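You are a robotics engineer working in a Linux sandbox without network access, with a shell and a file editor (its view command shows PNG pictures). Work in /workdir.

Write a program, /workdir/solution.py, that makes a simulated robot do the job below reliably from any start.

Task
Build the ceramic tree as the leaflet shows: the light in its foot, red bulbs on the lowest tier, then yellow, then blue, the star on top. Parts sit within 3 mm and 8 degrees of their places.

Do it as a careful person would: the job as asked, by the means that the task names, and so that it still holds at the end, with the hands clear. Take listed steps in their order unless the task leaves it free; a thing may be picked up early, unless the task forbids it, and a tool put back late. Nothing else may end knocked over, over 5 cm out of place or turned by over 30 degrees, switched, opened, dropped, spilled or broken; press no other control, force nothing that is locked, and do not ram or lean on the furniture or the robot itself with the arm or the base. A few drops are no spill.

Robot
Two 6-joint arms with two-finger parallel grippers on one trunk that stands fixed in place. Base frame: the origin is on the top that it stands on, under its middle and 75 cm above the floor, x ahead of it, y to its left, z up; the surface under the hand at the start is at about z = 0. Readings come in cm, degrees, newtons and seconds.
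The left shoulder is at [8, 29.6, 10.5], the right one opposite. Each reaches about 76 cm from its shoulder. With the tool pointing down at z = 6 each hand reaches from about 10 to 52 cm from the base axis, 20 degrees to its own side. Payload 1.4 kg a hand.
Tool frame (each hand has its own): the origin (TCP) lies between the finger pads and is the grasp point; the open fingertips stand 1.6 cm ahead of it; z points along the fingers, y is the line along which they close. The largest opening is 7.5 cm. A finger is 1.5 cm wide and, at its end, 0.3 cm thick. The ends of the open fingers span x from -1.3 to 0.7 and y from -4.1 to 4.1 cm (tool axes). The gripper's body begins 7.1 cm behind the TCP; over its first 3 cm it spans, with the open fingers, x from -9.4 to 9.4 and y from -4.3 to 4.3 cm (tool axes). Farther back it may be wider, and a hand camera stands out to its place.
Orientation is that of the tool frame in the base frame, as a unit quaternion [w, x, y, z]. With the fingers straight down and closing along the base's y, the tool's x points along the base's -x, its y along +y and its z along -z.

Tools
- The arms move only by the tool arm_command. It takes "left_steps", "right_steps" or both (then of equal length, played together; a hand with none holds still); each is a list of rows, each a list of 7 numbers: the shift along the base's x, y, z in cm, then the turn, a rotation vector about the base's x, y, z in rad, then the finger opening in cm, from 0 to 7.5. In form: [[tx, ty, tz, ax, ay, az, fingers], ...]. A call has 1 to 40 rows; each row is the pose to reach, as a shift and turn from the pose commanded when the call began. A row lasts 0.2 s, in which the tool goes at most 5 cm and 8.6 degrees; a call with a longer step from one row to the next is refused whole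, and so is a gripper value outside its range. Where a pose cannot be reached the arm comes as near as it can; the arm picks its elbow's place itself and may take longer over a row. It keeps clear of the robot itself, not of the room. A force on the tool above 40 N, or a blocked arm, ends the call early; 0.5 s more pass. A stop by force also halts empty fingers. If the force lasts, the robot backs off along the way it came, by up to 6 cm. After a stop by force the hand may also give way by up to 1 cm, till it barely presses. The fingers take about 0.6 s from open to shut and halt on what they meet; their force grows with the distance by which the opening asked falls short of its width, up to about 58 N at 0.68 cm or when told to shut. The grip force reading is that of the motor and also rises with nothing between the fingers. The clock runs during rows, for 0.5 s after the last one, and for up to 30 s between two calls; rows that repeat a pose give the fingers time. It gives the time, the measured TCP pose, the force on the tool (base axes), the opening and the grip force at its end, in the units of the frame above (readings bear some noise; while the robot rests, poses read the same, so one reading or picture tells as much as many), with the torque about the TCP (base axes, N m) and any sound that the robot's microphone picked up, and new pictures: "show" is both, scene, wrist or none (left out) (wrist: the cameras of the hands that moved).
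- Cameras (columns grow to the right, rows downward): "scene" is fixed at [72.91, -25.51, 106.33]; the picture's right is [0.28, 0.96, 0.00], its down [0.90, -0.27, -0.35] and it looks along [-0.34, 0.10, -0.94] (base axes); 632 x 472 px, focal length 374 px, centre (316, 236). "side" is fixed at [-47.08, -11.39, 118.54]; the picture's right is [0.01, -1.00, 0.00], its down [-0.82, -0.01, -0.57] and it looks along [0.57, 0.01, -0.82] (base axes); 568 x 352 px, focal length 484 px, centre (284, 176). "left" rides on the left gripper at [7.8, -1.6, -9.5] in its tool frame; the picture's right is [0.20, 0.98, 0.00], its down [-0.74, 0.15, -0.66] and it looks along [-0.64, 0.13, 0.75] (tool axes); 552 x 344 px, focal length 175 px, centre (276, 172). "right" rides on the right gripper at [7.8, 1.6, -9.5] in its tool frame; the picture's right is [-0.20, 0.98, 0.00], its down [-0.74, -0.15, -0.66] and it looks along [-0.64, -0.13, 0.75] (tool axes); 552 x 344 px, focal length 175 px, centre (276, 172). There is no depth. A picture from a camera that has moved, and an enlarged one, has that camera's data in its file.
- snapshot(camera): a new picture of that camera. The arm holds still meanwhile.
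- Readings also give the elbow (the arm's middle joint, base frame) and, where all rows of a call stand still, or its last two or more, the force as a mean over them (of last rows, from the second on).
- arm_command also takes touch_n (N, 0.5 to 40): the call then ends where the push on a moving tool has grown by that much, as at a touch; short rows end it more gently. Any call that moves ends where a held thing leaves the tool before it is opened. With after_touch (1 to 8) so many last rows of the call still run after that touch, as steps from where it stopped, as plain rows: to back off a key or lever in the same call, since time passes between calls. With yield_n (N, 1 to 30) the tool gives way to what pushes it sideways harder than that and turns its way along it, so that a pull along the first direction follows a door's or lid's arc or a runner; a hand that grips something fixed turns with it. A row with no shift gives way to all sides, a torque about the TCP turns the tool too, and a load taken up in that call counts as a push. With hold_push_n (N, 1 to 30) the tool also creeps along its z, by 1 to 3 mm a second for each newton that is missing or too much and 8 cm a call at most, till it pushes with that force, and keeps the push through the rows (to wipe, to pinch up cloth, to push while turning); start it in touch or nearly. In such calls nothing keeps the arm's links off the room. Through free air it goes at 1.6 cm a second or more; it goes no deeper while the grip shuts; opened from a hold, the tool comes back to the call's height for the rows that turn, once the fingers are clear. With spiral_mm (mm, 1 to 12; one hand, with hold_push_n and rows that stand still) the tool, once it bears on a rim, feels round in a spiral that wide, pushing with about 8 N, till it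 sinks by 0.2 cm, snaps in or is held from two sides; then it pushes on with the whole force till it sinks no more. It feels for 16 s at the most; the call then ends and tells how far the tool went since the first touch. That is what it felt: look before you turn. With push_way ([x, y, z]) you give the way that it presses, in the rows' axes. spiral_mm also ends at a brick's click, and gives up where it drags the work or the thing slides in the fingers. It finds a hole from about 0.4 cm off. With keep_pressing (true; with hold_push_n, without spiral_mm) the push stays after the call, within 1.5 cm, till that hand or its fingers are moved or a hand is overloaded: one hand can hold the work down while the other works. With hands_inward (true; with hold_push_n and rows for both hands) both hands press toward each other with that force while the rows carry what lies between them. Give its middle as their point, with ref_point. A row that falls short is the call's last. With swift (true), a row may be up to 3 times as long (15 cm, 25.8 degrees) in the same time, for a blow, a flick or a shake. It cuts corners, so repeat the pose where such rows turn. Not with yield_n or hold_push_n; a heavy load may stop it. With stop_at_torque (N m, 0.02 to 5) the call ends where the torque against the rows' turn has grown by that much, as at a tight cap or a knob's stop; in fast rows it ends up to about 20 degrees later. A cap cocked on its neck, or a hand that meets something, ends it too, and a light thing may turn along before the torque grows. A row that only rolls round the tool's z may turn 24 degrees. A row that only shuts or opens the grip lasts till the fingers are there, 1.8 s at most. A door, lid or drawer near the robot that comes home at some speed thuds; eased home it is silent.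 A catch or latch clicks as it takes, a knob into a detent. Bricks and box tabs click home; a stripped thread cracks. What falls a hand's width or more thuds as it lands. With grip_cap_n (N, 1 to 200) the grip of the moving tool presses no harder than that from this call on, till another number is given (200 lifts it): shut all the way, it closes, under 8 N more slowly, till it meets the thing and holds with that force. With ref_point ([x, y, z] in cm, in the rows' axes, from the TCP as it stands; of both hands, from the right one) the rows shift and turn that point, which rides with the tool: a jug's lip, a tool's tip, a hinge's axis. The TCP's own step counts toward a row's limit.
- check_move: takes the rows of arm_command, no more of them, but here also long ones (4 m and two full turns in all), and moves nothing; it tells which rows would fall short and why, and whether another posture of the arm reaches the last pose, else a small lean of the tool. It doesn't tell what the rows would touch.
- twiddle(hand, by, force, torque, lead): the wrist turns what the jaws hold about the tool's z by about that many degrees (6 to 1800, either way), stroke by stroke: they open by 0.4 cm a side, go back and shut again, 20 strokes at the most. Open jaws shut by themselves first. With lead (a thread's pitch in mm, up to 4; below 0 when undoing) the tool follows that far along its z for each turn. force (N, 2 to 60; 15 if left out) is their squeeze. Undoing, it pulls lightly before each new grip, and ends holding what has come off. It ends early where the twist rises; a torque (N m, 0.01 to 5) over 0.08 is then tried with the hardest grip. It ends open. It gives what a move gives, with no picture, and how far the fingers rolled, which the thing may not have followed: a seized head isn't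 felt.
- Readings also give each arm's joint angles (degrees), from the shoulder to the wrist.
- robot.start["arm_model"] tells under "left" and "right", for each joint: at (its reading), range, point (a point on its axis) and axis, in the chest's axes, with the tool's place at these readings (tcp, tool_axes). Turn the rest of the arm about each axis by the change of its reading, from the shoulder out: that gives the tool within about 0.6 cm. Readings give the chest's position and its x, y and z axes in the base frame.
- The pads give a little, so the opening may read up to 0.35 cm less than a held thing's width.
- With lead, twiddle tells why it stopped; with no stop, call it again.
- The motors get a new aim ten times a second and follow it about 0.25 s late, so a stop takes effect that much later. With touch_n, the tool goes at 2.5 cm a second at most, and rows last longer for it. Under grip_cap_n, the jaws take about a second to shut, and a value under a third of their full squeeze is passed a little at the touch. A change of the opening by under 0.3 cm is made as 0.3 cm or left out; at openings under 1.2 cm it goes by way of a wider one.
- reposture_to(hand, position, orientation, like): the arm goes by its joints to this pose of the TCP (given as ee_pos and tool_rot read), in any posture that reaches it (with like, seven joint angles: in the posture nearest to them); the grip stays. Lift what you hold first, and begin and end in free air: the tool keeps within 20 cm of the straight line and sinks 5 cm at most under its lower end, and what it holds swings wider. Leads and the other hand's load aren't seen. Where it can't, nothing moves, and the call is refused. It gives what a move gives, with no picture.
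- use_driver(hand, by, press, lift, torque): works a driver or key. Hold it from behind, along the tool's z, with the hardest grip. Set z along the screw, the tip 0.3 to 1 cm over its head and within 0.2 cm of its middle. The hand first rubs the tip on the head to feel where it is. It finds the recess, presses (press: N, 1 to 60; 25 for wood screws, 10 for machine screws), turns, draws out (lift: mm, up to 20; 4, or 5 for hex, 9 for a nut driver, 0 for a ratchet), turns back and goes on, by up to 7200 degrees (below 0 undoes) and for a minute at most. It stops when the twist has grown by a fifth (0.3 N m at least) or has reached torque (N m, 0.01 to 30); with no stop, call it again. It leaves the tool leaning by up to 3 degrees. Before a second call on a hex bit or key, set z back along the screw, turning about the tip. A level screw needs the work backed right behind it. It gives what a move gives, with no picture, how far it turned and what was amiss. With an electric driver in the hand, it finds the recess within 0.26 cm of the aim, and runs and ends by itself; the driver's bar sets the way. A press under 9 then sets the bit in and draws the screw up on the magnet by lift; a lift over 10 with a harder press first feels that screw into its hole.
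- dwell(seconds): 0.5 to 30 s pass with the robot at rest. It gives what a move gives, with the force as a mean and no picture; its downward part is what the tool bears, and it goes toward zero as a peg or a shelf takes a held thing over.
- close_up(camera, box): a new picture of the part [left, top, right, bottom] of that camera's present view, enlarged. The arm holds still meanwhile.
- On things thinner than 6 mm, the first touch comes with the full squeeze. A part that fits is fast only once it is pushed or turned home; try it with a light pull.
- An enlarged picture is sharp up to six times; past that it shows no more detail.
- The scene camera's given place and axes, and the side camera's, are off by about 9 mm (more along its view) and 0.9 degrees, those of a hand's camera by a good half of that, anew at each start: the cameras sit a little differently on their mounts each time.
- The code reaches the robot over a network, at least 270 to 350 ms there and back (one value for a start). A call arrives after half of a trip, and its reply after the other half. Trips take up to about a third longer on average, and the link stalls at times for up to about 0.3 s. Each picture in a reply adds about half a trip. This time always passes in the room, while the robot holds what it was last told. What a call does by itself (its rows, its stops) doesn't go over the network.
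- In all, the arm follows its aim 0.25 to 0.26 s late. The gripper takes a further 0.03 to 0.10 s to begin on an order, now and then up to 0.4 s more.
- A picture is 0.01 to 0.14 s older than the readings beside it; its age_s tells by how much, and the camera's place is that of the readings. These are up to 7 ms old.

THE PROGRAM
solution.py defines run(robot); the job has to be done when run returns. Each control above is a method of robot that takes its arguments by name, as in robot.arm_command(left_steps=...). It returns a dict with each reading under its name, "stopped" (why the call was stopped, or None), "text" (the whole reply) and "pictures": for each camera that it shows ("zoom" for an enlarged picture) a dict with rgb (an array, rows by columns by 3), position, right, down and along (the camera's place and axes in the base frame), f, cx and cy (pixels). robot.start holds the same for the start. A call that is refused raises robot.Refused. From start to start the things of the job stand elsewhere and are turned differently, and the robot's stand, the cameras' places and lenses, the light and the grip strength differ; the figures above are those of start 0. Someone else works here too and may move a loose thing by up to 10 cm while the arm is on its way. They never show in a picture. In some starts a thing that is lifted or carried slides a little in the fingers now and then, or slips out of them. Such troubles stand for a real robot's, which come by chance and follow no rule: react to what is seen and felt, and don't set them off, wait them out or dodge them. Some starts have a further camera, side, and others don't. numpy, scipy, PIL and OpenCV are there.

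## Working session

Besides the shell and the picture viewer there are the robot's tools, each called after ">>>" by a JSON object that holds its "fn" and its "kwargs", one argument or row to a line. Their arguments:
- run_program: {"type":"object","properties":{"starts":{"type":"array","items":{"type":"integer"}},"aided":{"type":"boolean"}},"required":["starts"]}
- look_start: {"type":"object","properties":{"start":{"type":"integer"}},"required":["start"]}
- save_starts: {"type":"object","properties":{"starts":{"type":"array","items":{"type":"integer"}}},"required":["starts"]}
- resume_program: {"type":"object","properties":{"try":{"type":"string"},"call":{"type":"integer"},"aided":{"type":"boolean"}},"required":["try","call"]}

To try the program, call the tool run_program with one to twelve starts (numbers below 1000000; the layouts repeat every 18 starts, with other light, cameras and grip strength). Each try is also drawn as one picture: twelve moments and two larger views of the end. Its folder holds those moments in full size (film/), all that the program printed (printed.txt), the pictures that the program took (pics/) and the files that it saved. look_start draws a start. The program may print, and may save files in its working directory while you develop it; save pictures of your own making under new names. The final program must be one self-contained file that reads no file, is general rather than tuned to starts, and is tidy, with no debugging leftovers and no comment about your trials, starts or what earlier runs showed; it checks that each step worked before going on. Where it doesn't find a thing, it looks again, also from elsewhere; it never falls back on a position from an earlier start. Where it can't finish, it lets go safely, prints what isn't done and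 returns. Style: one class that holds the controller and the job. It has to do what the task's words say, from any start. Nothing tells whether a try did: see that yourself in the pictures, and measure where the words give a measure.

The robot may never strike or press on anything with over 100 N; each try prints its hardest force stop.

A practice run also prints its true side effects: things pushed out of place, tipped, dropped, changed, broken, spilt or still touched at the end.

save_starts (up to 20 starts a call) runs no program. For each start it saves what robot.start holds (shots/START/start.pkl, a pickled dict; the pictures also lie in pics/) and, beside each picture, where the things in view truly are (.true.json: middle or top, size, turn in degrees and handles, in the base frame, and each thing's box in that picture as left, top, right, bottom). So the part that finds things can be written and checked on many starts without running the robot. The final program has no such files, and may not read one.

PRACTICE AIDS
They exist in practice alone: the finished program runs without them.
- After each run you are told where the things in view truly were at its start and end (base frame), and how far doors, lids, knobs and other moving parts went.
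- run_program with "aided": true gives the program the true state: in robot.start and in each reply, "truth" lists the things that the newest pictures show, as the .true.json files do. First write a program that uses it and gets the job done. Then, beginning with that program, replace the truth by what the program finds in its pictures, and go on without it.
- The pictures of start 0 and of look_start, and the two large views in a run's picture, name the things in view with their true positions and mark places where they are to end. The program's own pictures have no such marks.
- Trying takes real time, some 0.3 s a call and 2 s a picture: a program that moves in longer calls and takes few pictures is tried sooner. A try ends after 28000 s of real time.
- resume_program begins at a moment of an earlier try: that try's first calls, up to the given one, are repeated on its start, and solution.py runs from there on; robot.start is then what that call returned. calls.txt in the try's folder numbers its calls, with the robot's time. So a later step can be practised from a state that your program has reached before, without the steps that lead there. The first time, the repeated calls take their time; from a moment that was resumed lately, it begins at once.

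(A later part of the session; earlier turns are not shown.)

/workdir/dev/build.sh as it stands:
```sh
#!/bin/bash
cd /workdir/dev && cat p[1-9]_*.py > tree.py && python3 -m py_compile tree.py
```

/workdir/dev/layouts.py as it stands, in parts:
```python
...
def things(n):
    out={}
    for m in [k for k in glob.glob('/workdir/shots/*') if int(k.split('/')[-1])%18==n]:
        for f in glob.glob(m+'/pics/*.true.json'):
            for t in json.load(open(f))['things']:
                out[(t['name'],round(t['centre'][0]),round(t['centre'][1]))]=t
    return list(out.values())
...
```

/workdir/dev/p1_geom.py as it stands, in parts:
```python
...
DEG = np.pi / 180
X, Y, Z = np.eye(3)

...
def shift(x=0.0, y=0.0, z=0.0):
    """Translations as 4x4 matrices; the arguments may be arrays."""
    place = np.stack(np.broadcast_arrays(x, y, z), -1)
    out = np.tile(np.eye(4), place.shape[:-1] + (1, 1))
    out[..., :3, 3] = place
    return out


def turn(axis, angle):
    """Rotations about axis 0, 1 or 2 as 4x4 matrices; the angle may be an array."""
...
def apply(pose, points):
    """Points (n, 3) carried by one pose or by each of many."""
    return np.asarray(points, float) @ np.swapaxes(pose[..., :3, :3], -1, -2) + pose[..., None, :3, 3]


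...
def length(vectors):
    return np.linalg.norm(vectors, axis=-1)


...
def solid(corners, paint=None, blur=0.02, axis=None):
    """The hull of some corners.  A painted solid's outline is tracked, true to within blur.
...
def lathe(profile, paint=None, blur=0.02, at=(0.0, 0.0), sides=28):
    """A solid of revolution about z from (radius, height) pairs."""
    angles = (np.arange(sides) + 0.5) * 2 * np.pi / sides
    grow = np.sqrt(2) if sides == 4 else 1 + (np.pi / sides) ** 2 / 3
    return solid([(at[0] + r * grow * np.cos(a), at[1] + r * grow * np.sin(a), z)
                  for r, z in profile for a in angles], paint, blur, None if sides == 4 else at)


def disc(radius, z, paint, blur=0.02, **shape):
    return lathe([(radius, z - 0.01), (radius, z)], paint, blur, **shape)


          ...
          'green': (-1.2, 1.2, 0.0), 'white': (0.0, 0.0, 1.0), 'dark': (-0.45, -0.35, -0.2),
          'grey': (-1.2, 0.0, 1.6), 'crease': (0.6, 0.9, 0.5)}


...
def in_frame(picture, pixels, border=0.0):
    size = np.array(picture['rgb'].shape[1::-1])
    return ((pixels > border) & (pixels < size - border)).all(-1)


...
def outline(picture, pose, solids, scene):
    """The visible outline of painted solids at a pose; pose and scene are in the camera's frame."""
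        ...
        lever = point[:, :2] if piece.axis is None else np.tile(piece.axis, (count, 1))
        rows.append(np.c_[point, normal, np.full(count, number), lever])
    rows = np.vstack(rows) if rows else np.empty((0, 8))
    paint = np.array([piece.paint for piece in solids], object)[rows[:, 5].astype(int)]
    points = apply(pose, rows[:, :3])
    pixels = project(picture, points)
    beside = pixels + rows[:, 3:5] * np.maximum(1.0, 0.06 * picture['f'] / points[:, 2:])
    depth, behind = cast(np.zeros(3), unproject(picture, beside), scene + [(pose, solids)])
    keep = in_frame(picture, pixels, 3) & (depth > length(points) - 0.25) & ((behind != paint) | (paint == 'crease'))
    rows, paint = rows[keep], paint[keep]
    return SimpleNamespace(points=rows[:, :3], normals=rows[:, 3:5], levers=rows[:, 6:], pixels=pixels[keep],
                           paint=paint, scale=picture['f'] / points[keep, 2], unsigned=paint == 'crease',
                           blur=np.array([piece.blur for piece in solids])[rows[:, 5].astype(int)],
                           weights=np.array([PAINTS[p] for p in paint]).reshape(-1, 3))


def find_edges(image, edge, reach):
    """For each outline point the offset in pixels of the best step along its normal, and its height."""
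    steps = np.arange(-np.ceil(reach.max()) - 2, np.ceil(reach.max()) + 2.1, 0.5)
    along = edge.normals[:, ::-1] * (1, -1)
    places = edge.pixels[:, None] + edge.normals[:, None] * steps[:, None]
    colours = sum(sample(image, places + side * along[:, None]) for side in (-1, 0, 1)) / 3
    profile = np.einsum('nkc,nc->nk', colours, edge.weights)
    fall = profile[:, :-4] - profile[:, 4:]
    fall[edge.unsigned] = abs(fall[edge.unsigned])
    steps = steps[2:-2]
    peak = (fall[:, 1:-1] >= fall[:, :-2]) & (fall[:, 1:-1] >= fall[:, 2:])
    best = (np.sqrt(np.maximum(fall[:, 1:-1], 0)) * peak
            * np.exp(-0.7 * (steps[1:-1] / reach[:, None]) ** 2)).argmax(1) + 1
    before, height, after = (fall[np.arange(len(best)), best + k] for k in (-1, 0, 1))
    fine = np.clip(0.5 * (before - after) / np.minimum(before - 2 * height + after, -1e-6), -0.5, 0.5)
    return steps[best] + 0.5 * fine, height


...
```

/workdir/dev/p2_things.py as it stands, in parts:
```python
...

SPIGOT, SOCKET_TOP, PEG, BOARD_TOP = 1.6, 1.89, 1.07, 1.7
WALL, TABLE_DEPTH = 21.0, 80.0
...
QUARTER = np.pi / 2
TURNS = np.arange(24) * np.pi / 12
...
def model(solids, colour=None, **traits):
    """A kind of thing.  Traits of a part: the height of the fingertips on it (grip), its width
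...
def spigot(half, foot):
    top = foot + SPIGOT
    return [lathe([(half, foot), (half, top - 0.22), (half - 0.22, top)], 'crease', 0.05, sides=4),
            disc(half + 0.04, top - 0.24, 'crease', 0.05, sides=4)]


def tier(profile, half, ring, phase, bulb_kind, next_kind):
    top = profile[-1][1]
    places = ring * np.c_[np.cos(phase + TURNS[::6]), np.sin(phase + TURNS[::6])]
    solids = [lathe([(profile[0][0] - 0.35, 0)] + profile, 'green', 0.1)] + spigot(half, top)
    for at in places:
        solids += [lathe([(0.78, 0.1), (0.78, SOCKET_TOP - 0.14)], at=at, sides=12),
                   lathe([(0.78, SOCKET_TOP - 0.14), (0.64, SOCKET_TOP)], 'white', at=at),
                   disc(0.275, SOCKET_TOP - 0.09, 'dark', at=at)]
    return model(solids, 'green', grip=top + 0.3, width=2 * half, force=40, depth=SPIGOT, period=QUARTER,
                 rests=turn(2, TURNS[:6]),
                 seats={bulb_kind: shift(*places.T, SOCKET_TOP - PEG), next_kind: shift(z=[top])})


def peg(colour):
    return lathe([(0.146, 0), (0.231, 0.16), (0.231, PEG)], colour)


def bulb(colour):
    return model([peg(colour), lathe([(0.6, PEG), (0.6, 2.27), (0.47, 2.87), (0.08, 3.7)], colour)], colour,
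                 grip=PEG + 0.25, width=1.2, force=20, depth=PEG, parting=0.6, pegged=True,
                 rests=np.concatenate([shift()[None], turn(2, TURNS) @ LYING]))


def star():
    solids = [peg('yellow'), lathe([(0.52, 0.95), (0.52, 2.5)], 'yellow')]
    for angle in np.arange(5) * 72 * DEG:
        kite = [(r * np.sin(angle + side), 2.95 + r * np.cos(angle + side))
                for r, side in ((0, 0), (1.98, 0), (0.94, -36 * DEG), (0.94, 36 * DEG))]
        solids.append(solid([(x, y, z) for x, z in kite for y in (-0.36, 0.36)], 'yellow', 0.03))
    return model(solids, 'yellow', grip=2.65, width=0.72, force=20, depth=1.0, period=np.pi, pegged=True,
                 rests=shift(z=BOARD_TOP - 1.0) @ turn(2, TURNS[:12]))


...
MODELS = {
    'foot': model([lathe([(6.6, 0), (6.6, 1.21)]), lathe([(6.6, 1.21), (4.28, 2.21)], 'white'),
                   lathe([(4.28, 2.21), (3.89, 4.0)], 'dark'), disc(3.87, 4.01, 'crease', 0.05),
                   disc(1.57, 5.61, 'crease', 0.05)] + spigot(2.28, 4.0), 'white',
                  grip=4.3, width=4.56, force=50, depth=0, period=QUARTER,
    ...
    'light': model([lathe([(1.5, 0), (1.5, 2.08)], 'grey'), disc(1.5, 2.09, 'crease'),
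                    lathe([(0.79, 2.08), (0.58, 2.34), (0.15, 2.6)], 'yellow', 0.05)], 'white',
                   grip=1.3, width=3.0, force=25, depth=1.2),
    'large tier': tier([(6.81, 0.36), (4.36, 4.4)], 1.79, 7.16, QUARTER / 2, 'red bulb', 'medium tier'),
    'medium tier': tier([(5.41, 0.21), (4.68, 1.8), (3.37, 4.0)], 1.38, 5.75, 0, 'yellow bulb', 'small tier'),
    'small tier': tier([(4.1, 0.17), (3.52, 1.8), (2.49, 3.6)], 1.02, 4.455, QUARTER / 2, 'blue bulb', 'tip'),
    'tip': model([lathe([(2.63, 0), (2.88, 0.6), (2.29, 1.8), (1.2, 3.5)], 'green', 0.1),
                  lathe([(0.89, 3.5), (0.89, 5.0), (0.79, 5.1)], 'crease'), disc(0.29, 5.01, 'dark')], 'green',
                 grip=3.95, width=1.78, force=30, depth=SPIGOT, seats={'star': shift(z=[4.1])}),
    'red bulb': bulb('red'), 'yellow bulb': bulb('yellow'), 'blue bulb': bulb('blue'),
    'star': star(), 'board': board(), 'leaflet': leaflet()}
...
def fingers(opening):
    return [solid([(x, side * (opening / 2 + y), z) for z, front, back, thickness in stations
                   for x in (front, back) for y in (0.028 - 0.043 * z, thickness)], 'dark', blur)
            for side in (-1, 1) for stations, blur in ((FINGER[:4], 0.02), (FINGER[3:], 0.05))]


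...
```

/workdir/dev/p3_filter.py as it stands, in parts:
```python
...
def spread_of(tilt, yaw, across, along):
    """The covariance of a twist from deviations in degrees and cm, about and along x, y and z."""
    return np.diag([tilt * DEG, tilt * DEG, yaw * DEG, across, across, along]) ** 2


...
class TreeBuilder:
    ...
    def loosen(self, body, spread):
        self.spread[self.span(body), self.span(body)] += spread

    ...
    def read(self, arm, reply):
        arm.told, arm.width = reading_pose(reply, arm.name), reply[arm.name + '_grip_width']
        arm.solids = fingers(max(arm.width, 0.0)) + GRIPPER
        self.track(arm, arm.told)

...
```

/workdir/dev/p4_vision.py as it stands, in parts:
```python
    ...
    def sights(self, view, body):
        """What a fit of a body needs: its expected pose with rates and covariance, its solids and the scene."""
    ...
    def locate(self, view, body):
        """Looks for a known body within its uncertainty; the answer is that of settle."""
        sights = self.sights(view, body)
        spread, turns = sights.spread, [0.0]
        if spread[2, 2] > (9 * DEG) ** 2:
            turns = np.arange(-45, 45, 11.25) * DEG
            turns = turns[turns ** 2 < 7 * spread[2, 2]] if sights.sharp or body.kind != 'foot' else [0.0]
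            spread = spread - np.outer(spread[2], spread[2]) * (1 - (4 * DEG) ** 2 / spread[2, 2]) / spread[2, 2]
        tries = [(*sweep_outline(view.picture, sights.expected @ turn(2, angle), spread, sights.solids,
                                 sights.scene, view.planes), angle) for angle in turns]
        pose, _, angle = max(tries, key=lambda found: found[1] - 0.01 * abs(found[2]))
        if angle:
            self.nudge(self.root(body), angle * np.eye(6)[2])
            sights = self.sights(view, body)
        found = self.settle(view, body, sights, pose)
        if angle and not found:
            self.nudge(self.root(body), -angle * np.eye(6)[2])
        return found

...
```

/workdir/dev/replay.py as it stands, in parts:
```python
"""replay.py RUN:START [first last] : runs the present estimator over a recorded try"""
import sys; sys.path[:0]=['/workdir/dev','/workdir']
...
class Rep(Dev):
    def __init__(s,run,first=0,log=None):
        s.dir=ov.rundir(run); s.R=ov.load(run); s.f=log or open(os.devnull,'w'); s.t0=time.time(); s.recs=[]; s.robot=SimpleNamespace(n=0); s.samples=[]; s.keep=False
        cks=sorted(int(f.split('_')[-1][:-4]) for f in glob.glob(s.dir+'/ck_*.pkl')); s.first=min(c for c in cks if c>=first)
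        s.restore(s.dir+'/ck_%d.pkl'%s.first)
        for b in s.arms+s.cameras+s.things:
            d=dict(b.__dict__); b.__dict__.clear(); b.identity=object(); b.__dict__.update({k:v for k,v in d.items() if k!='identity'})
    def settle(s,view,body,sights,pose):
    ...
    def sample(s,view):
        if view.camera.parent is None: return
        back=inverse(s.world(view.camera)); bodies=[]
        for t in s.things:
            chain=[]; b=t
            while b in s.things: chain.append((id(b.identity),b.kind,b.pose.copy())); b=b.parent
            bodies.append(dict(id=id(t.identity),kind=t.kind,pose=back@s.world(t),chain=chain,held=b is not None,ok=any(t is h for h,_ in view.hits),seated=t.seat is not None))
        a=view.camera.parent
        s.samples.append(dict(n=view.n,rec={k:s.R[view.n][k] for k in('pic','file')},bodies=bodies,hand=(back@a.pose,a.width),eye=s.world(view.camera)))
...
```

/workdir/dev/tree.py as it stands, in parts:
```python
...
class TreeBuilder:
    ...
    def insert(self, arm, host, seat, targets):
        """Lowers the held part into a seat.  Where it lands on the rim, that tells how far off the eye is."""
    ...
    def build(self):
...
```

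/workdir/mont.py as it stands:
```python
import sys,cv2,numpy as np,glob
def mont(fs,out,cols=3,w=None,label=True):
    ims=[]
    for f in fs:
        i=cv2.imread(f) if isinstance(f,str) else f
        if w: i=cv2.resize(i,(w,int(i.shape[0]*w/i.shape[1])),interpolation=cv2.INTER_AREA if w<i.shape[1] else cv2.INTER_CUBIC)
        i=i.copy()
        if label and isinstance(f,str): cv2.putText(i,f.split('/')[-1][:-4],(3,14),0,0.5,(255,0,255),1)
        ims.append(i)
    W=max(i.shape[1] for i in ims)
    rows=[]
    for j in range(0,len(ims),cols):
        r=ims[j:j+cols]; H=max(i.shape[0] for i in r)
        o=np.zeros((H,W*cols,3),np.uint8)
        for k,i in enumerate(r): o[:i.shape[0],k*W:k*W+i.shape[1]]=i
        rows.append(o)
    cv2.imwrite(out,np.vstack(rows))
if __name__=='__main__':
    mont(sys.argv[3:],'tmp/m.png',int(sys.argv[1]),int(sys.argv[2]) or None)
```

View /workdir/tmp/m.png

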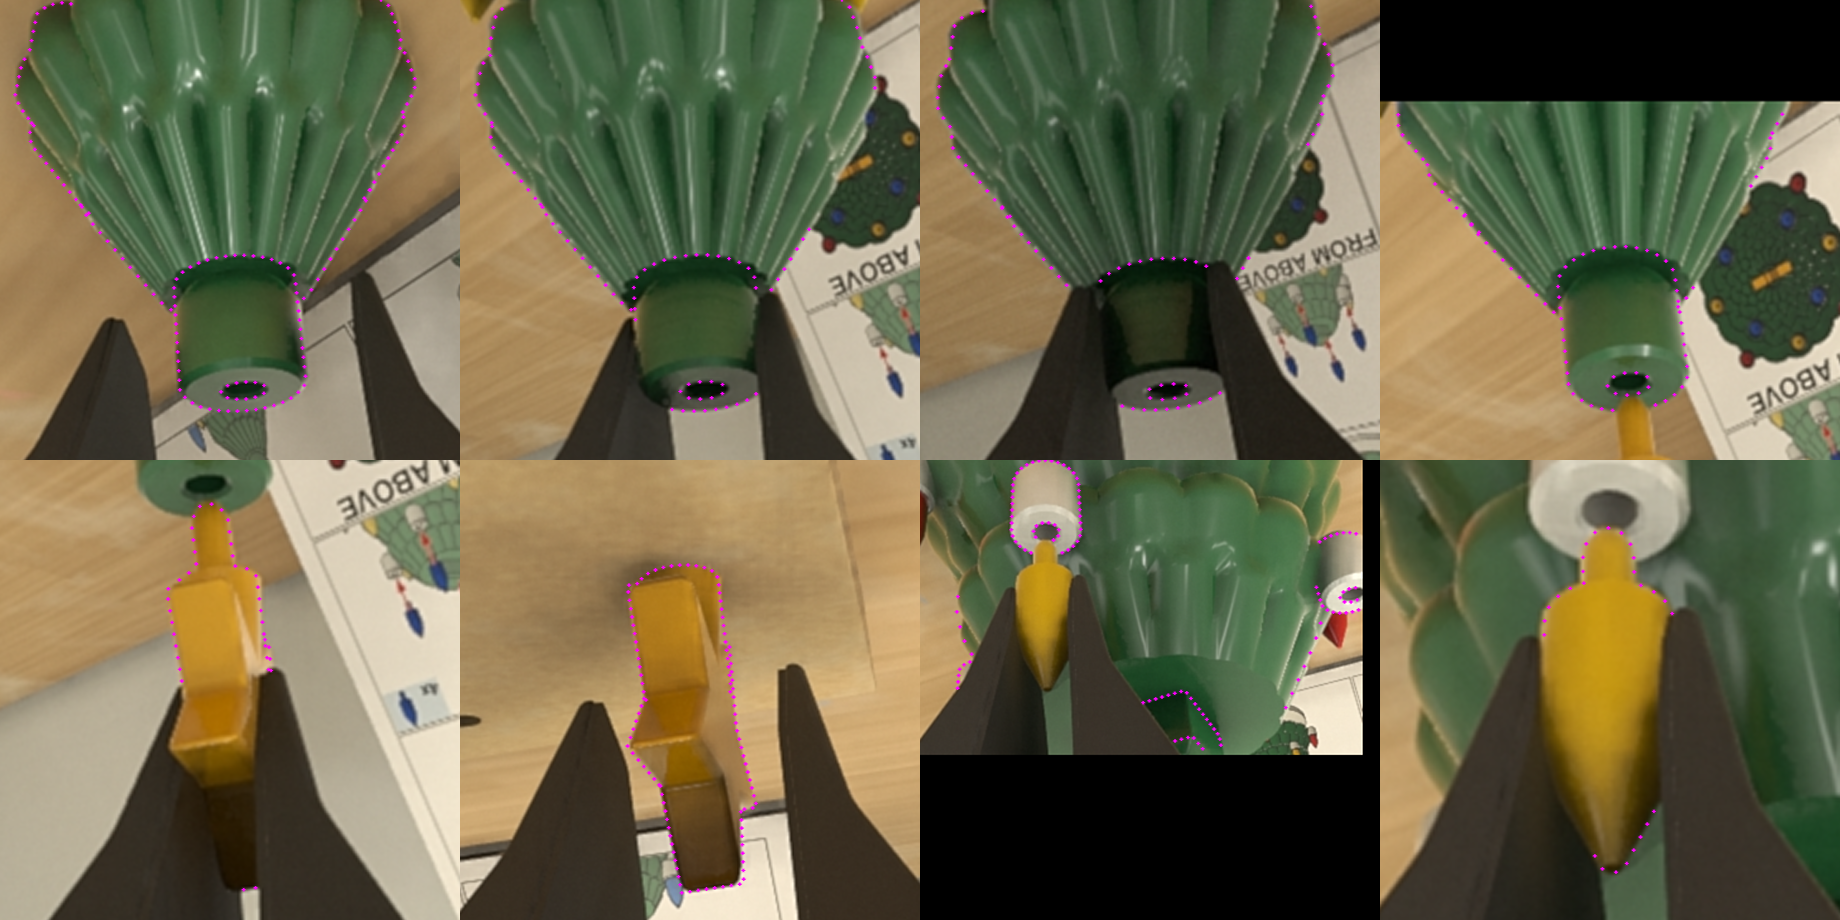

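```bash
cd /workdir/dev; python3 - <<'E'
s=open('p1_geom.py').read()
def rep(a,b):
    global s
    assert s.count(a)==1,(a,s.count(a)); s=s.replace(a,b)
rep("X, Y, Z = np.eye(3)","Z = np.array([0.0, 0.0, 1.0])")
rep("""          'grey': (-1.2, 0.0, 1.6), 'crease': (0.6, 0.9, 0.5)}
""","""          'grey': (-1.2, 0.0, 1.6), 'crease': (0.6, 0.9, 0.5), 'finger': (-0.45, -0.35, -0.2)}
# Pixels by which a glossy paint's edge shows inside its true outline.
SHEEN = {'red': 0.5, 'yellow': 0.5, 'blue': 0.35, 'dark': 0.35, 'white': -0.1}
""")
rep("""    keep = in_frame(picture, pixels, 3) & (depth > length(points) - 0.25) & ((behind != paint) | (paint == 'crease'))
""","""    free = depth - length(points) > np.where(behind == 'finger', 1.0, -0.25)
    keep = in_frame(picture, pixels, 3) & free & ((behind != paint) | (paint == 'crease'))
""")
rep("    return steps[best] + 0.5 * fine, height","    return steps[best] + 0.5 * fine + [SHEEN.get(paint, 0) for paint in edge.paint], height")
open('p1_geom.py','w').write(s)
s=open('p2_things.py').read()
rep("SPIGOT, SOCKET_TOP, PEG, BOARD_TOP = 1.6, 1.89, 1.07, 1.7","SPIGOT, SOCKET_TOP, PEG, BOARD_TOP = 1.6, 1.76, 1.07, 1.7")
rep("""    return [lathe([(half, foot), (half, top - 0.22), (half - 0.22, top)], 'crease', 0.05, sides=4),
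            disc(half + 0.04, top - 0.24, 'crease', 0.05, sides=4)]""","""    return [lathe([(half, foot), (half, top - 0.25), (half - 0.25, top)], 'crease', 0.05, sides=4),
            disc(half + 0.03, top - 0.28, 'crease', 0.05, sides=4)]""")
rep("""        solids += [lathe([(0.78, 0.1), (0.78, SOCKET_TOP - 0.14)], at=at, sides=12),
                   lathe([(0.78, SOCKET_TOP - 0.14), (0.64, SOCKET_TOP)], 'white', at=at),
                   disc(0.275, SOCKET_TOP - 0.09, 'dark', at=at)]""","""        solids += [lathe([(0.772, 0.26), (0.772, SOCKET_TOP - 0.04), (0.73, SOCKET_TOP - 0.01)], 'white', at=at),
                   disc(0.286, SOCKET_TOP, 'dark', at=at)]""")
rep("[(0.146, 0), (0.231, 0.16), (0.231, PEG)]","[(0.157, 0), (0.239, 0.17), (0.239, PEG)]")
rep("[(0.6, PEG), (0.6, 2.27), (0.47, 2.87), (0.08, 3.7)]","[(0.59, PEG), (0.6, 2.25), (0.475, 2.85), (0.097, 3.7)]")
rep("lathe([(0.52, 0.95), (0.52, 2.5)], 'yellow')","lathe([(0.51, 1.0), (0.51, 2.5)], 'yellow')")
rep("2.95 + r * np.cos","3.04 + r * np.cos"); rep("(1.98, 0), (0.94, -36 * DEG), (0.94, 36 * DEG)","(1.95, 0), (0.91, -36 * DEG), (0.91, 36 * DEG)"); rep("(-0.36, 0.36)","(-0.385, 0.385)"); rep("width=0.72","width=0.8")
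rep("""[lathe([(6.6, 0), (6.6, 1.21)]), lathe([(6.6, 1.21), (4.28, 2.21)], 'white'),
                   lathe([(4.28, 2.21), (3.89, 4.0)], 'dark'), disc(3.87, 4.01, 'crease', 0.05),
                   disc(1.57,""","""[lathe([(6.62, 0), (6.62, 1.18)]), lathe([(6.62, 1.18), (4.3, 2.15)], 'white'),
                   lathe([(4.3, 2.15), (3.9, 4.0)], 'dark'), disc(3.9, 4.01, 'crease', 0.05),
                   disc(1.58,""")
rep("[(0.79, 2.08), (0.58, 2.34), (0.15, 2.6)]","[(0.8, 2.08), (0.65, 2.27), (0.1, 2.6)]")
rep("tier([(6.81, 0.36), (4.36, 4.4)], 1.79, 7.16,","tier([(6.87, 0.36), (5.92, 2.0), (4.42, 4.4)], 1.79, 7.19,")
rep("tier([(5.41, 0.21), (4.68, 1.8), (3.37, 4.0)], 1.38, 5.75,","tier([(5.49, 0.28), (4.76, 1.8), (3.41, 4.0)], 1.39, 5.79,")
rep("tier([(4.1, 0.17), (3.52, 1.8), (2.49, 3.6)], 1.02, 4.455,","tier([(4.19, 0.25), (3.52, 1.8), (2.51, 3.6)], 1.03, 4.49,")
i=s.index("    'tip': model("); j=s.index("    'red bulb': bulb")
s=s[:i]+"    'tip': tip(),\n"+s[j:]
rep("def peg(colour):",'''def tip():
    """The tree's tip.  Its sixteen boughs don't tell which way the square socket beneath them is turned."""
    bough = [(middle + r * np.cos(a), r * np.sin(a), z) for a in TURNS[::2]
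             for middle, r, z in ((2.5, 0.45, 0), (2.52, 0.51, 0.5), (1.82, 0.4, 1.8))]
    solids = [solid(apply(turn(2, k * QUARTER / 4), bough), 'green', 0.03) for k in range(16)]
    solids += [lathe([(2.5, 0), (1.9, 1.8)]), lathe([(2.18, 1.9), (1.16, 3.47)], 'green', 0.05),
               lathe([(0.875, 3.47), (0.875, 5.02), (0.8, 5.1)], 'crease'), disc(0.31, 5.11, 'dark')]
    return model(solids, 'green', grip=3.95, width=1.78, force=30, depth=SPIGOT, period=QUARTER / 4,
                 seats={'star': shift(z=[4.1])})


def peg(colour):''')
rep("thickness)], 'dark', blur)","thickness)], 'finger', blur)")
open('p2_things.py','w').write(s)
s=open('p4_vision.py').read()
rep("""        spread, turns = sights.spread, [0.0]
        if spread[2, 2] > (9 * DEG) ** 2:
            turns = np.arange(-45, 45, 11.25) * DEG
            turns = turns[turns ** 2 < 7 * spread[2, 2]] if sights.sharp or body.kind != 'foot' else [0.0]
""","""        spread, turns = sights.spread, [0.0]
        if spread[2, 2] > (9 * DEG) ** 2:
            turns = np.arange(-45, 45, 11.25) * DEG
            turns = turns[(turns ** 2 < 7 * spread[2, 2]) & (abs(turns) <= body.model.period / 2 + DEG)]
            turns = turns if sights.sharp or body.kind != 'foot' else [0.0]
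""")
open('p4_vision.py','w').write(s)
s=open('replay.py').read()
rep("        for b in s.arms+s.cameras+s.things:\n","        for t in s.things:\n            if t.kind=='tip' and '015' in s.dir: s.loosen(t,spread_of(0,12,0,0))\n        for b in s.arms+s.cameras+s.things:\n")
open('replay.py','w').write(s)
E
./build.sh; cat > rep3.sh <<'E'
cd /workdir/dev; ./build.sh; export OMP_NUM_THREADS=1 OPENBLAS_NUM_THREADS=1; (python3 replay.py 15:11 $1; python3 replay.py 15:7 0 330 $1) > ../tmp/a.txt 2>&1 & (python3 replay.py 15:14 0 660 $1; ) > ../tmp/b.txt 2>&1; wait; cat ../tmp/a.txt ../tmp/b.txt
E
time bash rep3.sh -k
```

```text
40 light r t15: drift -0.03 D(-0.07 0.03 0.10) r(-0.10 0.03 0.14)
64 large  r t38: drift -0.11 D(0.06 -0.04 -0.05) r(0.05 -0.06 -0.10)
86 red bu r t7: drift -0.01 D(0.03 0.04 0.06) r(-0.06 -0.03 0.05)
104 red bu r t15: drift 0.01 D(-1.13 0.02 0.66)
129 red bu r t15: drift 0.01 D(-0.06 0.10 0.81) D(0.13 0.06 0.35) r(0.04 0.02 -0.02)
145 red bu r t15: drift 0.01 D(0.03 0.00 0.36) r(0.01 0.02 -0.02)
169 red bu r t7: drift 0.01 D(-0.04 -0.01 0.13) r(-0.02 -0.00 0.03)
191 medium r t30: drift 0.38 D(0.05 0.02 0.07) r(0.08 0.01 -0.00)
219 yellow r t15: drift 0.00 D(-0.21 0.01 1.04) D(0.08 0.05 0.06) r(0.06 0.03 0.00)
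246 yellow r t22: drift -0.03 D(-0.10 0.01 1.03) D(0.10 0.04 -0.01) r(0.10 0.04 -0.09)
277 yellow r t22: drift 0.02 D(-0.06 0.08 1.01) D(0.20 -0.00 0.23) r(0.13 -0.03 -0.06)
308 yellow r t15: drift -0.05 D(-0.30 -0.04 1.19) D(0.02 0.00 0.13) r(0.11 -0.03 -0.08)
Traceback (most recent call last):
  File "/workdir/dev/replay.py", line 82, in <module>
    D.play(int(a[2]) if len(a)>2 else 1e9,(lambda l:None) if '-q' in sys.argv else print); summary(D.rows); pickle.dump(D.recs,open('rep_%s.pkl'%tag,'wb'))
    ~~~~~~^^^^^^^^^^^^^^^^^^^^^^^^^^^^^^^^^^^^^^^^^^^^^^^^^^^^^^^^^^^^^^^^^^^^^^^^^^^^^^^
  File "/workdir/dev/replay.py", line 28, in play
    if arm.held is None: thing=min(s.loose(m[1]),key=lambda t:length(t.pose[:3,3]-p)); state='pick'
                               ~~~^^^^^^^^^^^^^^^^^^^^^^^^^^^^^^^^^^^^^^^^^^^^^^^^^^^
ValueError: min() iterable argument is empty

33 light r t22: drift -0.13 D(-0.05 0.02 0.10) r(-0.08 0.02 0.12)
61 large  r t38: drift 0.02 D(0.07 -0.00 0.06) r(0.05 -0.01 0.02)
89 red bu r t7: drift 0.02 D(-0.25 -0.08 0.46) r(-0.08 0.04 0.07)
107 red bu r t22: drift -0.03 D(-0.08 0.01 0.94) D(0.16 -0.02 0.15) r(0.02 -0.00 0.01)
136 red bu r t15: drift -0.03 D(-0.01 -0.00 0.04) r(-0.00 0.01 0.03)
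158 red bu r t15: drift -0.10 D(0.06 -0.11 0.68) D(0.23 -0.03 0.02) r(0.06 0.06 0.07)
195 medium r t38: drift -0.05 D(0.01 0.00 -0.01) r(0.02 0.00 -0.00)
219 yellow r t22: drift 0.01 D(-0.04 0.04 0.20) r(0.05 -0.11 0.04)
239 yellow r t22: drift -0.01 D(-0.25 0.02 0.62) D(0.07 -0.02 0.17) r(0.07 0.05 -0.10)
268 yellow r t22: drift 0.01 D(-0.14 -0.04 1.07) D(0.04 -0.02 0.06) r(0.10 -0.11 -0.06)
293 yellow r t-30: drift 0.25 D(-0.12 -0.33 0.67) D(-0.02 -0.08 -0.02) r(-0.07 -0.14 -0.00)
321 small  r t30:
bulb   n8 down [ 0.01 -0.02  0.11] sd [0.14 0.04 0.14] released [0.03 0.   0.02] sd [0.06 0.08 0.06]
tier   n2 down [ 0.04 -0.    0.03] sd [0.03 0.   0.03] released [ 0.04 -0.    0.01] sd [0.02 0.   0.01]
light  n1 down [-0.05  0.02  0.1 ] sd [0. 0. 0.] released [-0.08  0.02  0.12] sd [0. 0. 0.]

105 light r t7: drift -0.09 D(0.02 -0.03 0.18) r(-0.03 -0.01 0.19)
137 large  r t30: drift -0.06 D(0.07 -0.02 0.06) r(0.05 -0.04 -0.01)
159 red bu r t15: drift -0.01 D(0.05 0.05 0.14) r(0.00 0.03 0.03)
181 red bu r t15: drift -0.01 D(-0.05 -0.02 1.01) D(0.06 0.07 -0.01) r(0.03 0.03 -0.03)
204 red bu r t15: drift -0.05 D(0.01 0.03 0.12) r(-0.04 0.00 0.10)
226 red bu r t7: drift 0.01 D(0.05 0.00 0.13) r(-0.02 -0.03 0.07)
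246 medium r t30: drift -0.01 D(0.05 0.02 0.04) r(-0.02 -0.01 -0.01)
270 yellow r t15: drift -0.00 D(0.00 -0.02 0.16) r(-0.04 0.06 0.05)
293 yellow r t7: drift 0.01 D(-0.03 0.02 0.10) r(-0.02 -0.01 0.01)
314 yellow r t30: drift -0.06 D(0.19 0.06 0.28) r(0.17 -0.03 -0.04)
350 yellow r t15: drift -0.05 D(0.20 -0.07 0.70) D(-0.50 0.54 0.51) D(0.01 0.61 0.74) D(-0.04 0.31 0.89) D(0.81 -0.03 0.77) D(0.11 0.04 0.70)
407 yellow r t15: drift -0.10 D(-0.24 0.03 0.88) D(0.17 0.02 0.24) r(0.07 0.13 -0.06)
425 small  r t30: drift 0.12 D(0.08 -0.06 0.03) r(0.02 -0.06 0.01)
449 blue b r t22: drift -0.01 D(0.11 0.05 0.16) r(-0.01 -0.04 0.09)
471 blue b r t22: drift 0.01 D(0.05 -0.00 0.01) r(0.07 0.03 -0.07)
491 blue b r t38: drift 0.05 D(0.16 -0.11 0.93) D(0.45 -0.05 -0.08) r(0.11 0.01 0.01)
527 blue b r t-38:
536 blue b r t-38:
544 blue b r t-38:
552 blue b r t-30:
560 blue b r t-38:
568 blue b r t-38:
576 blue b r t-30: drift 0.03 D(0.02 -0.10 0.31) r(-0.04 -0.00 0.12)
604 tip r t30: drift 0.37 D(0.76 -0.08 1.71) D(-0.04 -0.05 1.31) D(0.90 -0.02 1.76) D(-0.02 -0.02 1.32) D(0.72 0.14 1.76) D(0.71 -0.04 1.76)
652 tip r t38: drift 0.17
bulb   n12 down [0.05 0.02 0.13] sd [0.12 0.05 0.11] released [-0.    0.    0.02] sd [0.06 0.04 0.06]
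tier   n3 down [ 0.07 -0.02  0.04] sd [0.01 0.04 0.01] released [ 0.02 -0.04 -0.01] sd [0.03 0.02 0.01]
light  n1 down [ 0.02 -0.03  0.18] sd [0. 0. 0.] released [-0.03 -0.01  0.19] sd [0. 0. 0.]
real	0m48.743s
user	1m25.514s
sys	0m1.202s
```

```bash
cd /workdir/dev; grep -n -E "small|\+|[ ]-[a-z]" ../tmp/rep_15_11.txt | cut -c1-200 | head -30; grep -E "\+[a-z]| -[a-z]" ../tmp/rep_15_14.txt | cut -c1-200 | head -30
```

```text
23:  88     3   pic right f174 red:1.00/1 board:0.91/1 large:0.95/0 foot:0.96/1 !tip:0.60/0 red:1.00/1 blue:0.80/0 blue:0.77/0 yellow:0.71/0 !red:0.00/0 red:1.00/0 blue:0.93/0 0.3s +blue[ 22.  -29.2  
49: 147     6   pic right f174 red:0.93/1 board:0.86/0 large:0.87/1 foot:0.89/3 medium:1.00/0 !small:0.56/0 tip:0.88/0 star:0.95/0 blue:0.94/2 red:0.86/0 red:1.00/1 red:0.90/0 !small:0.45/1 0.3s -smal
  39     1   pic scene f925 board:0.92/2 medium:0.87/0 small:0.89/0 tip:0.89/0 star:0.95/0 red:1.00/0 yellow:0.90/0 yellow:1.00/0 blue:1.00/0 red:0.92/1 red:1.00/3 red:0.92/1 blue:1.00/0 blue:1.00/0 0
  45     2   pic side f1596 board:0.99/1 small:0.92/0 tip:0.91/0 star:1.00/0 red:0.92/0 yellow:1.00/0 red:1.00/0 !blue:0.00/0 blue:0.93/0 0.2s +blue[39.1 19.7  0.6] -blue[37.9 21.7  0.6]
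  59     3   pic right f174 !large:0.06/1 !medium:0.01/0 !yellow:0.00/0 !blue:0.00/0 !medium:0.20/0 medium:0.78/1 yellow:0.92/0 blue:0.83/0 0.2s +medium[ 57.4 -21.7  -0. ] +yellow[ 43.8 -40.1  -0. ] +
  64     4   pic left f174 !board:0.00/0 !medium:0.21/1 tip:0.74/13 yellow:0.73/0 red:0.85/0 blue:0.83/0 !blue:0.07/0 !blue:0.00/0 blue:0.79/0 blue:1.00/0 0.2s +blue[ 44.5 -29.8  -0. ] +blue[36.  18.7
  75     4   pic right f174 medium:0.73/13 !light:0.16/1 yellow:0.67/0 blue:0.83/1 !medium:0.37/0 light:0.92/0 0.1s +light[ 27.  -35.7   0. ] -light[ 25.4 -37.5   0. ]
  79     4   pic right f174 board:0.96/3 small:0.86/1 !tip:0.44/1 star:0.93/3 red:0.92/0 !red:0.31/0 red:1.00/0 blue:0.75/0 blue:1.00/1 !blue:0.57/0 !tip:0.55/0 red:1.00/0 0.2s +red[36.8  2.2 -0. ] -t
  82     4   pic left f174 !light:0.00/0 red:1.00/5 yellow:0.95/0 !yellow:0.00/0 light:0.75/1 yellow:0.93/0 0.1s +light[ 26.6 -38.7   0. ] +yellow[ 43.6 -42.5   0. ] -yellow[ 43.7 -40.2   0. ] -light[
  84     5   pic left f174 board:1.00/5 !medium:0.25/1 light:0.84/5 yellow:0.94/12 yellow:0.83/1 !blue:0.00/0 !blue:0.62/0 red:1.00/5 yellow:0.64/0 tip:0.87/0 !medium:0.19/1 !foot:0.13/0 0.2s +tip[39.
 100     5   pic left f174 board:1.00/8 !medium:0.25/0 tip:0.76/0 !yellow:0.62/1 blue:0.93/2 blue:0.69/0 blue:1.00/1 red:1.00/0 yellow:0.71/0 !medium:0.24/0 yellow:0.92/0 0.2s +yellow[ 38.9 -14.1   0.
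 102     6   pic left f174 board:1.00/1 !medium:0.19/0 tip:0.79/1 light:0.92/0 red:0.92/0 yellow:1.00/0 !blue:0.00/0 !blue:0.36/0 yellow:1.00/1 foot:0.95/1 0.2s +foot[ 35.8 -25.7   0. ]
 105     6   pic right f338 !board:0.00/0 !foot:0.09/1 medium:0.77/2 !tip:0.22/0 blue:1.00/0 !blue:0.00/0 !yellow:0.00/0 !yellow:0.00/0 foot:0.95/5 yellow:1.00/0 yellow:1.00/0 0.2s +foot[ 36.3 -24.   
 107     6   pic right f174 !light:0.09/0 light:1.00/13 !board:0.56/12 foot:0.93/4 !tip:0.32/3 !yellow:0.09/1 red:0.71/4 yellow:1.00/1 !tip:0.44/0 yellow:1.00/0 0.2s +yellow[ 20.6 -21.9  -0. ] -yellow
 125     7   pic scene f928 !light:0.22/0 light:0.89/4 board:0.92/2 foot:0.70/1 !medium:0.27/2 star:0.95/0 red:0.92/0 !blue:0.00/0 !yellow:0.00/0 medium:0.88/0 !small:0.19/4 tip:0.96/0 yellow:1.00/0 b
 130     9   pic side f1587 !foot:0.00/0 medium:0.85/0 tip:1.00/0 !yellow:0.00/0 yellow:0.92/0 large:0.79/0 yellow:1.00/0 0.2s +large[ 51.6 -52.2   0. ] +yellow[ 43.5 -41.8   0. ] -yellow[ 44.  -40.5 
 131     9   pic side f1587 board:1.00/1 !foot:0.00/0 medium:0.95/0 small:0.95/0 tip:0.95/0 star:1.00/0 red:1.00/0 blue:1.00/0 red:0.92/0 !yellow:0.00/0 yellow:1.00/0 0.2s -yellow[ 20.6 -21.9  -0. ]
 133     9   pic side f1596 board:0.99/1 !foot:0.00/0 tip:1.00/0 star:1.00/0 red:0.92/0 yellow:1.00/0 yellow:1.00/0 0.1s +yellow[ 20.  -23.1   0. ]
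 150    10   pic right f203 large:0.88/0 board:1.00/3 medium:0.75/0 !tip:0.40/0 red:0.93/5 blue:0.92/0 blue:0.79/0 red:0.85/0 0.2s -tip[40.  -3.9 -0. ]
 156    11   pic right f256 large:0.89/0 board:1.00/2 medium:0.76/0 blue:0.92/1 blue:0.93/0 red:0.88/1 blue:1.00/0 tip:0.85/0 0.2s +tip[40.2 -3.8 -0. ]
```

```bash
cd /workdir; head -48 runs/015_start14/dbg.txt | cut -c1-330; python3 - <<'E'
import sys; sys.path.insert(0,'dev')
from layouts import things
for t in things(14): print(t['name'],t['centre'][:2],end='; ')
E
```

```text
   1     2   route left [31.5 30.1 40.9] [ -0. -25.  75.  65.  -1.   0.] miss [-0.2   0.08  0.24]
   2     4   route right [ 25.4 -46.7  40.1] [-40. -25.  76.  65.   0.  -0.] miss [-0.27 -0.16 -0.49]
   3     6   pic scene f908 medium:0.97/2 !small:0.38/2 tip:0.89/0 star:0.81/0 yellow:0.67/0 red:0.67/0 board:0.92/10 0.2s +medium[ 55.9 -24.2   0. ] +tip[39.1 -5.1  0. ] +star[18.6 -3.8  0.7] +yellow[ 38.5 -14.8  -0. ] +red[ 17.8 -16.   -0. ] +board[18.6 -3.8 -0. ]
   4     7   pic scene f908 board:0.92/5 medium:0.98/1 tip:0.91/0 star:1.00/1 yellow:0.67/0 red:0.75/0 small:0.99/2 yellow:0.67/0 red:0.83/0 !red:0.62/0 red:0.83/0 blue:0.73/0 blue:0.92/0 blue:0.80/0 0.3s +small[16.2  9.6  0. ] +yellow[ 6.1 -3.2 -0. ] +red[21.7  4.9 -0. ] +red[37.1  1.7 -0. ] +blue[10.8  0.1 -0. ] +blue[32.1 10.
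   5     8   pic scene f908 board:0.92/4 medium:0.98/1 tip:0.89/0 star:1.00/0 yellow:0.75/0 red:0.75/0 yellow:0.67/0 red:0.83/0 blue:0.80/0 !small:0.37/3 0.2s
   6    10   pic scene f908 board:0.92/3 medium:0.98/1 small:0.98/1 tip:0.89/0 star:1.00/0 yellow:0.75/0 red:0.75/0 red:0.83/0 red:0.75/0 blue:0.92/0 !red:0.62/0 0.2s
   7    12   pic scene f908 board:0.92/3 medium:0.98/1 small:0.98/1 tip:0.89/0 star:1.00/0 yellow:0.67/0 red:0.83/0 yellow:0.67/0 red:0.67/0 red:0.75/0 blue:0.82/0 blue:0.85/0 !red:0.62/0 0.2s
   8    13   pic side f1560 medium:0.96/1 tip:1.00/1 yellow:1.00/0 large:0.89/1 yellow:1.00/0 0.2s +large[ 50.2 -53.    0. ] +yellow[ 42.4 -42.4  -0. ]
   9    15   pic side f1560 board:0.99/9 medium:0.98/0 small:0.98/1 tip:0.89/0 star:0.95/0 yellow:0.85/0 red:0.77/0 red:0.85/0 blue:0.86/0 0.3s +blue[39.6 19.3  0.6]
  10    16   pic side f1561 board:1.00/2 yellow:0.85/0 red:0.92/0 light:0.96/0 yellow:1.00/0 0.1s +light[ 25.4 -37.6  -0. ] +yellow[ 19.5 -23.3  -0. ]
  11    17   pic side f1561 small:0.98/0 0.0s
  12    19   pic side f1561 small:1.00/0 0.0s
  13    20   pic side f1569  0.0s
  14    21   pic side f1569 large:0.90/1 light:0.95/0 yellow:1.00/0 0.1s
  15    23   pic side f1569 board:1.00/2 tip:0.94/0 yellow:0.85/0 red:0.92/0 blue:0.93/0 0.1s
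  16    26   route left [13.2 13.1 17.9] [-71. -30. 115.  72. -10. -24.] miss [-0.   -0.18 -0.06]
  18    29   pic left f174 !board:0.24/1 small:0.92/2 tip:0.68/0 star:0.87/0 !light:0.45/0 yellow:0.86/0 red:0.93/0 yellow:0.83/0 !red:0.58/0 red:0.69/0 !blue:0.58/1 !blue:0.62/0 !blue:0.09/0 yellow:0.86/0 !light:0.33/0 red:1.00/0 red:0.82/0 blue:0.83/0 blue:0.75/0 blue:0.75/0 0.3s +red[21.3  5.   0.6] +red[28.   0.8  0.6] +blue
  19    32   route left [31.7 -4.6 16. ] [-61.  22.  73.  64. -32. -55.] miss [ 0.12  0.12 -0.1 ]
  21    34   pic left f174 large:0.79/2 medium:0.68/2 tip:0.63/2 !yellow:0.57/0 !red:0.07/0 !blue:0.07/0 !blue:0.00/0 !blue:0.00/0 yellow:1.00/0 red:1.00/0 blue:1.00/0 blue:0.93/0 blue:0.85/0 0.3s +yellow[ 37.9 -14.3  -0. ] +red[36.4  2.5 -0. ] +blue[31.3 11.2 -0. ] +blue[35.5 19.7 -0. ] +blue[ 44.3 -29.6  -0. ] -yellow[ 38.2 -1
  22    38   route left [18.  11.4 18.3] [-59. -10.  99.  88.  12.  75.] miss [ 0.08  0.09 -0.07]
  24    41   pic left f174 board:0.96/5 large:0.63/3 small:0.93/5 tip:0.88/1 star:0.83/0 !light:0.50/0 red:0.75/0 yellow:0.79/0 yellow:0.85/0 !red:0.23/0 !red:0.08/0 !blue:0.17/0 yellow:0.67/1 !red:0.60/0 !blue:0.57/0 !foot:0.13/0 !light:0.22/0 red:0.87/0 red:0.64/0 red:0.70/0 0.3s +red[36.7  2.1 -0. ] +red[25.1  3.7 -0. ] +red[
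  25    45   route left [31.5 29.9 40.8] [ -1. -26.  75.  65.  -1.   0.] miss [-0.19 -0.11  0.13]
  26    48   route right [15.   5.3 18.2] [76.  7. 85. 62. -0.  1.] miss [0.21 0.08 0.28]
  28    50   pic right f174 small:0.98/5 !tip:0.38/1 !blue:0.58/1 !blue:0.54/0 !red:0.46/4 red:0.64/0 red:0.73/0 red:0.71/0 blue:0.91/0 0.2s +red[36.2  2.1 -0. ] +blue[34.3 12.3  0.6] -blue[31.5 11.  -0. ] -red[36.8  2.1 -0. ]
  30    55   route right [ 47.6 -45.1  17.3] [-12.  26.  65.  69.  32.  56.] miss [-0.18  0.12  0.44]
  32    58   pic right f174 !large:0.04/0 0.0s
  34    64   route right [17.5  4.9 17.1] [ 69.  11.  83.  66. -14. -33.] miss [ 0.08  0.05 -0.34]
  36    66   pic right f174 small:0.97/2 !blue:0.42/0 red:0.73/0 !red:0.62/0 !blue:0.15/0 red:0.69/0 blue:0.77/0 blue:0.67/0 0.2s +red[21.4  5.4 -0. ] +blue[31.7 10.7 -0. ] +blue[37.6 21.7  0.6] -blue[35.7 19.3 -0. ] -red[21.4  5.3  0. ] -blue[34.5 12.4  0.6]
  37    70   route right [ 25.5 -46.7  41. ] [-41. -25.  75.  65.  -0.  -0.] miss [-0.18 -0.2   0.33]
  38    72   pic scene f925 board:0.92/3 large:0.94/0 medium:0.98/1 tip:0.86/0 star:1.00/0 light:1.00/0 red:0.83/0 yellow:0.83/0 blue:0.82/1 0.2s
  39    73   pic scene f925 board:0.92/3 medium:0.98/0 small:0.96/1 tip:0.86/0 star:1.00/0 red:0.75/0 !yellow:0.60/0 yellow:0.83/0 blue:0.82/0 red:0.69/0 !red:0.54/1 !red:0.50/0 blue:0.77/0 red:0.67/0 red:0.83/0 blue:0.82/0 0.3s +red[21.6  5.3 -0. ] +red[36.9  2.1 -0. ] +blue[10.6  0.4 -0. ] -yellow[ 5.9 -2.8  0. ] -red[36.4  2.
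  40    74   pic scene f925 board:0.92/3 large:0.94/0 medium:1.00/0 tip:0.89/0 star:1.00/0 light:1.00/0 red:0.75/0 yellow:0.92/0 blue:0.82/0 0.2s
  41    75   pic scene f926 board:0.92/3 large:1.00/0 medium:0.99/0 small:0.95/0 tip:0.86/0 star:1.00/0 light:1.00/0 red:0.83/0 yellow:0.92/0 blue:0.82/0 red:0.85/0 blue:0.85/0 red:0.83/0 red:0.75/0 blue:0.91/0 0.3s
  42    77   pic scene f925 board:0.92/2 medium:1.00/0 small:0.96/1 tip:0.86/0 star:1.00/0 red:0.75/0 yellow:0.83/0 blue:0.82/0 red:0.77/0 blue:0.85/0 red:0.83/0 red:0.75/0 blue:0.91/0 0.2s
  43    78   pic scene f925 board:0.92/3 large:0.94/0 medium:0.99/1 tip:0.89/0 star:1.00/0 light:1.00/0 red:0.83/0 yellow:0.92/0 blue:0.91/0 0.2s
  44    79   pic side f1590 large:0.81/1 medium:0.94/0 tip:0.86/0 yellow:1.00/0 yellow:1.00/0 0.1s
  45    81   pic side f1596 board:1.00/2 small:0.99/0 tip:0.89/0 star:1.00/0 red:0.92/0 yellow:1.00/0 !blue:0.13/0 red:1.00/0 blue:0.93/0 0.2s +blue[39.1 19.7  0.6] -blue[37.7 21.7  0.6]
  46    82   pic side f1590 board:1.00/2 light:0.96/0 red:1.00/0 yellow:1.00/0 yellow:1.00/0 0.1s
  47    83   pic side f1587  0.0s
  48    84   pic side f1596 small:1.00/0 0.0s
  49    85   pic side f1596 board:1.00/1 small:1.00/0 tip:0.92/0 star:1.00/0 red:1.00/0 blue:0.86/0 0.1s
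  50    86   pic side f1590 large:0.81/1 light:1.00/0 yellow:1.00/0 0.1s
  51    87   pic side f1587  0.0s
  52    88   pic side f1590  0.0s
  53    90   route left [26.8  2.9 15.5] [-52.  14.  81.  73.   2.   7.] miss [-0.03 -0.06 -0.2 ]
  54    92   pic left f174 board:0.96/10 !medium:0.57/0 tip:1.00/0 star:0.95/1 !light:0.54/0 red:0.83/0 yellow:0.83/0 !red:0.60/0 blue:0.75/1 !red:0.50/0 red:0.64/0 !blue:0.07/0 !red:0.60/0 !red:0.50/0 0.2s -red[25.3  3.6  0. ] -red[21.6  5.2 -0. ]
  55    94   route left [11.6  3.4 15.6] [-78.  -1.  98.  71.  -1.  -3.] miss [-0.03  0.14 -0.14]
  56    95   pic left f174 board:0.98/6 medium:0.62/0 small:0.98/1 tip:0.72/0 star:0.94/0 yellow:0.85/0 blue:0.86/0 red:0.83/0 blue:1.00/0 !yellow:0.55/0 red:0.73/0 red:0.67/0 0.2s +red[21.5  5.1 -0. ] +red[25.4  3.6 -0. ]
tree foot [36.0, -25.9]; battery light [26.1, -37.2]; large tree tier [50.9, -52.7]; red peg bulb [18.8, -15.7]; red peg bulb [26.5, 3.3]; red peg bulb [22.6, 5.0]; red peg bulb [37.9, 1.8]; medium tree tier [56.8, -24.0]; yellow peg bulb [39.4, -14.6]; yellow peg bulb [7.2, -3.0]; yellow peg bulb [43.0, -42.2]; yellow peg bulb [20.2, -23.1]; small tree tier [17.3, 9.7]; blue peg bulb [45.7, -29.7]; blue peg bulb [33.0, 10.3]; blue peg bulb [11.8, 0.1]; 
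```

```bash
cd /workdir; export OMP_NUM_THREADS=1; python3 dev/ov.py 15:14 3 640 3 10 18 21 24 28 32 36 38
```

```text
(no output)
```

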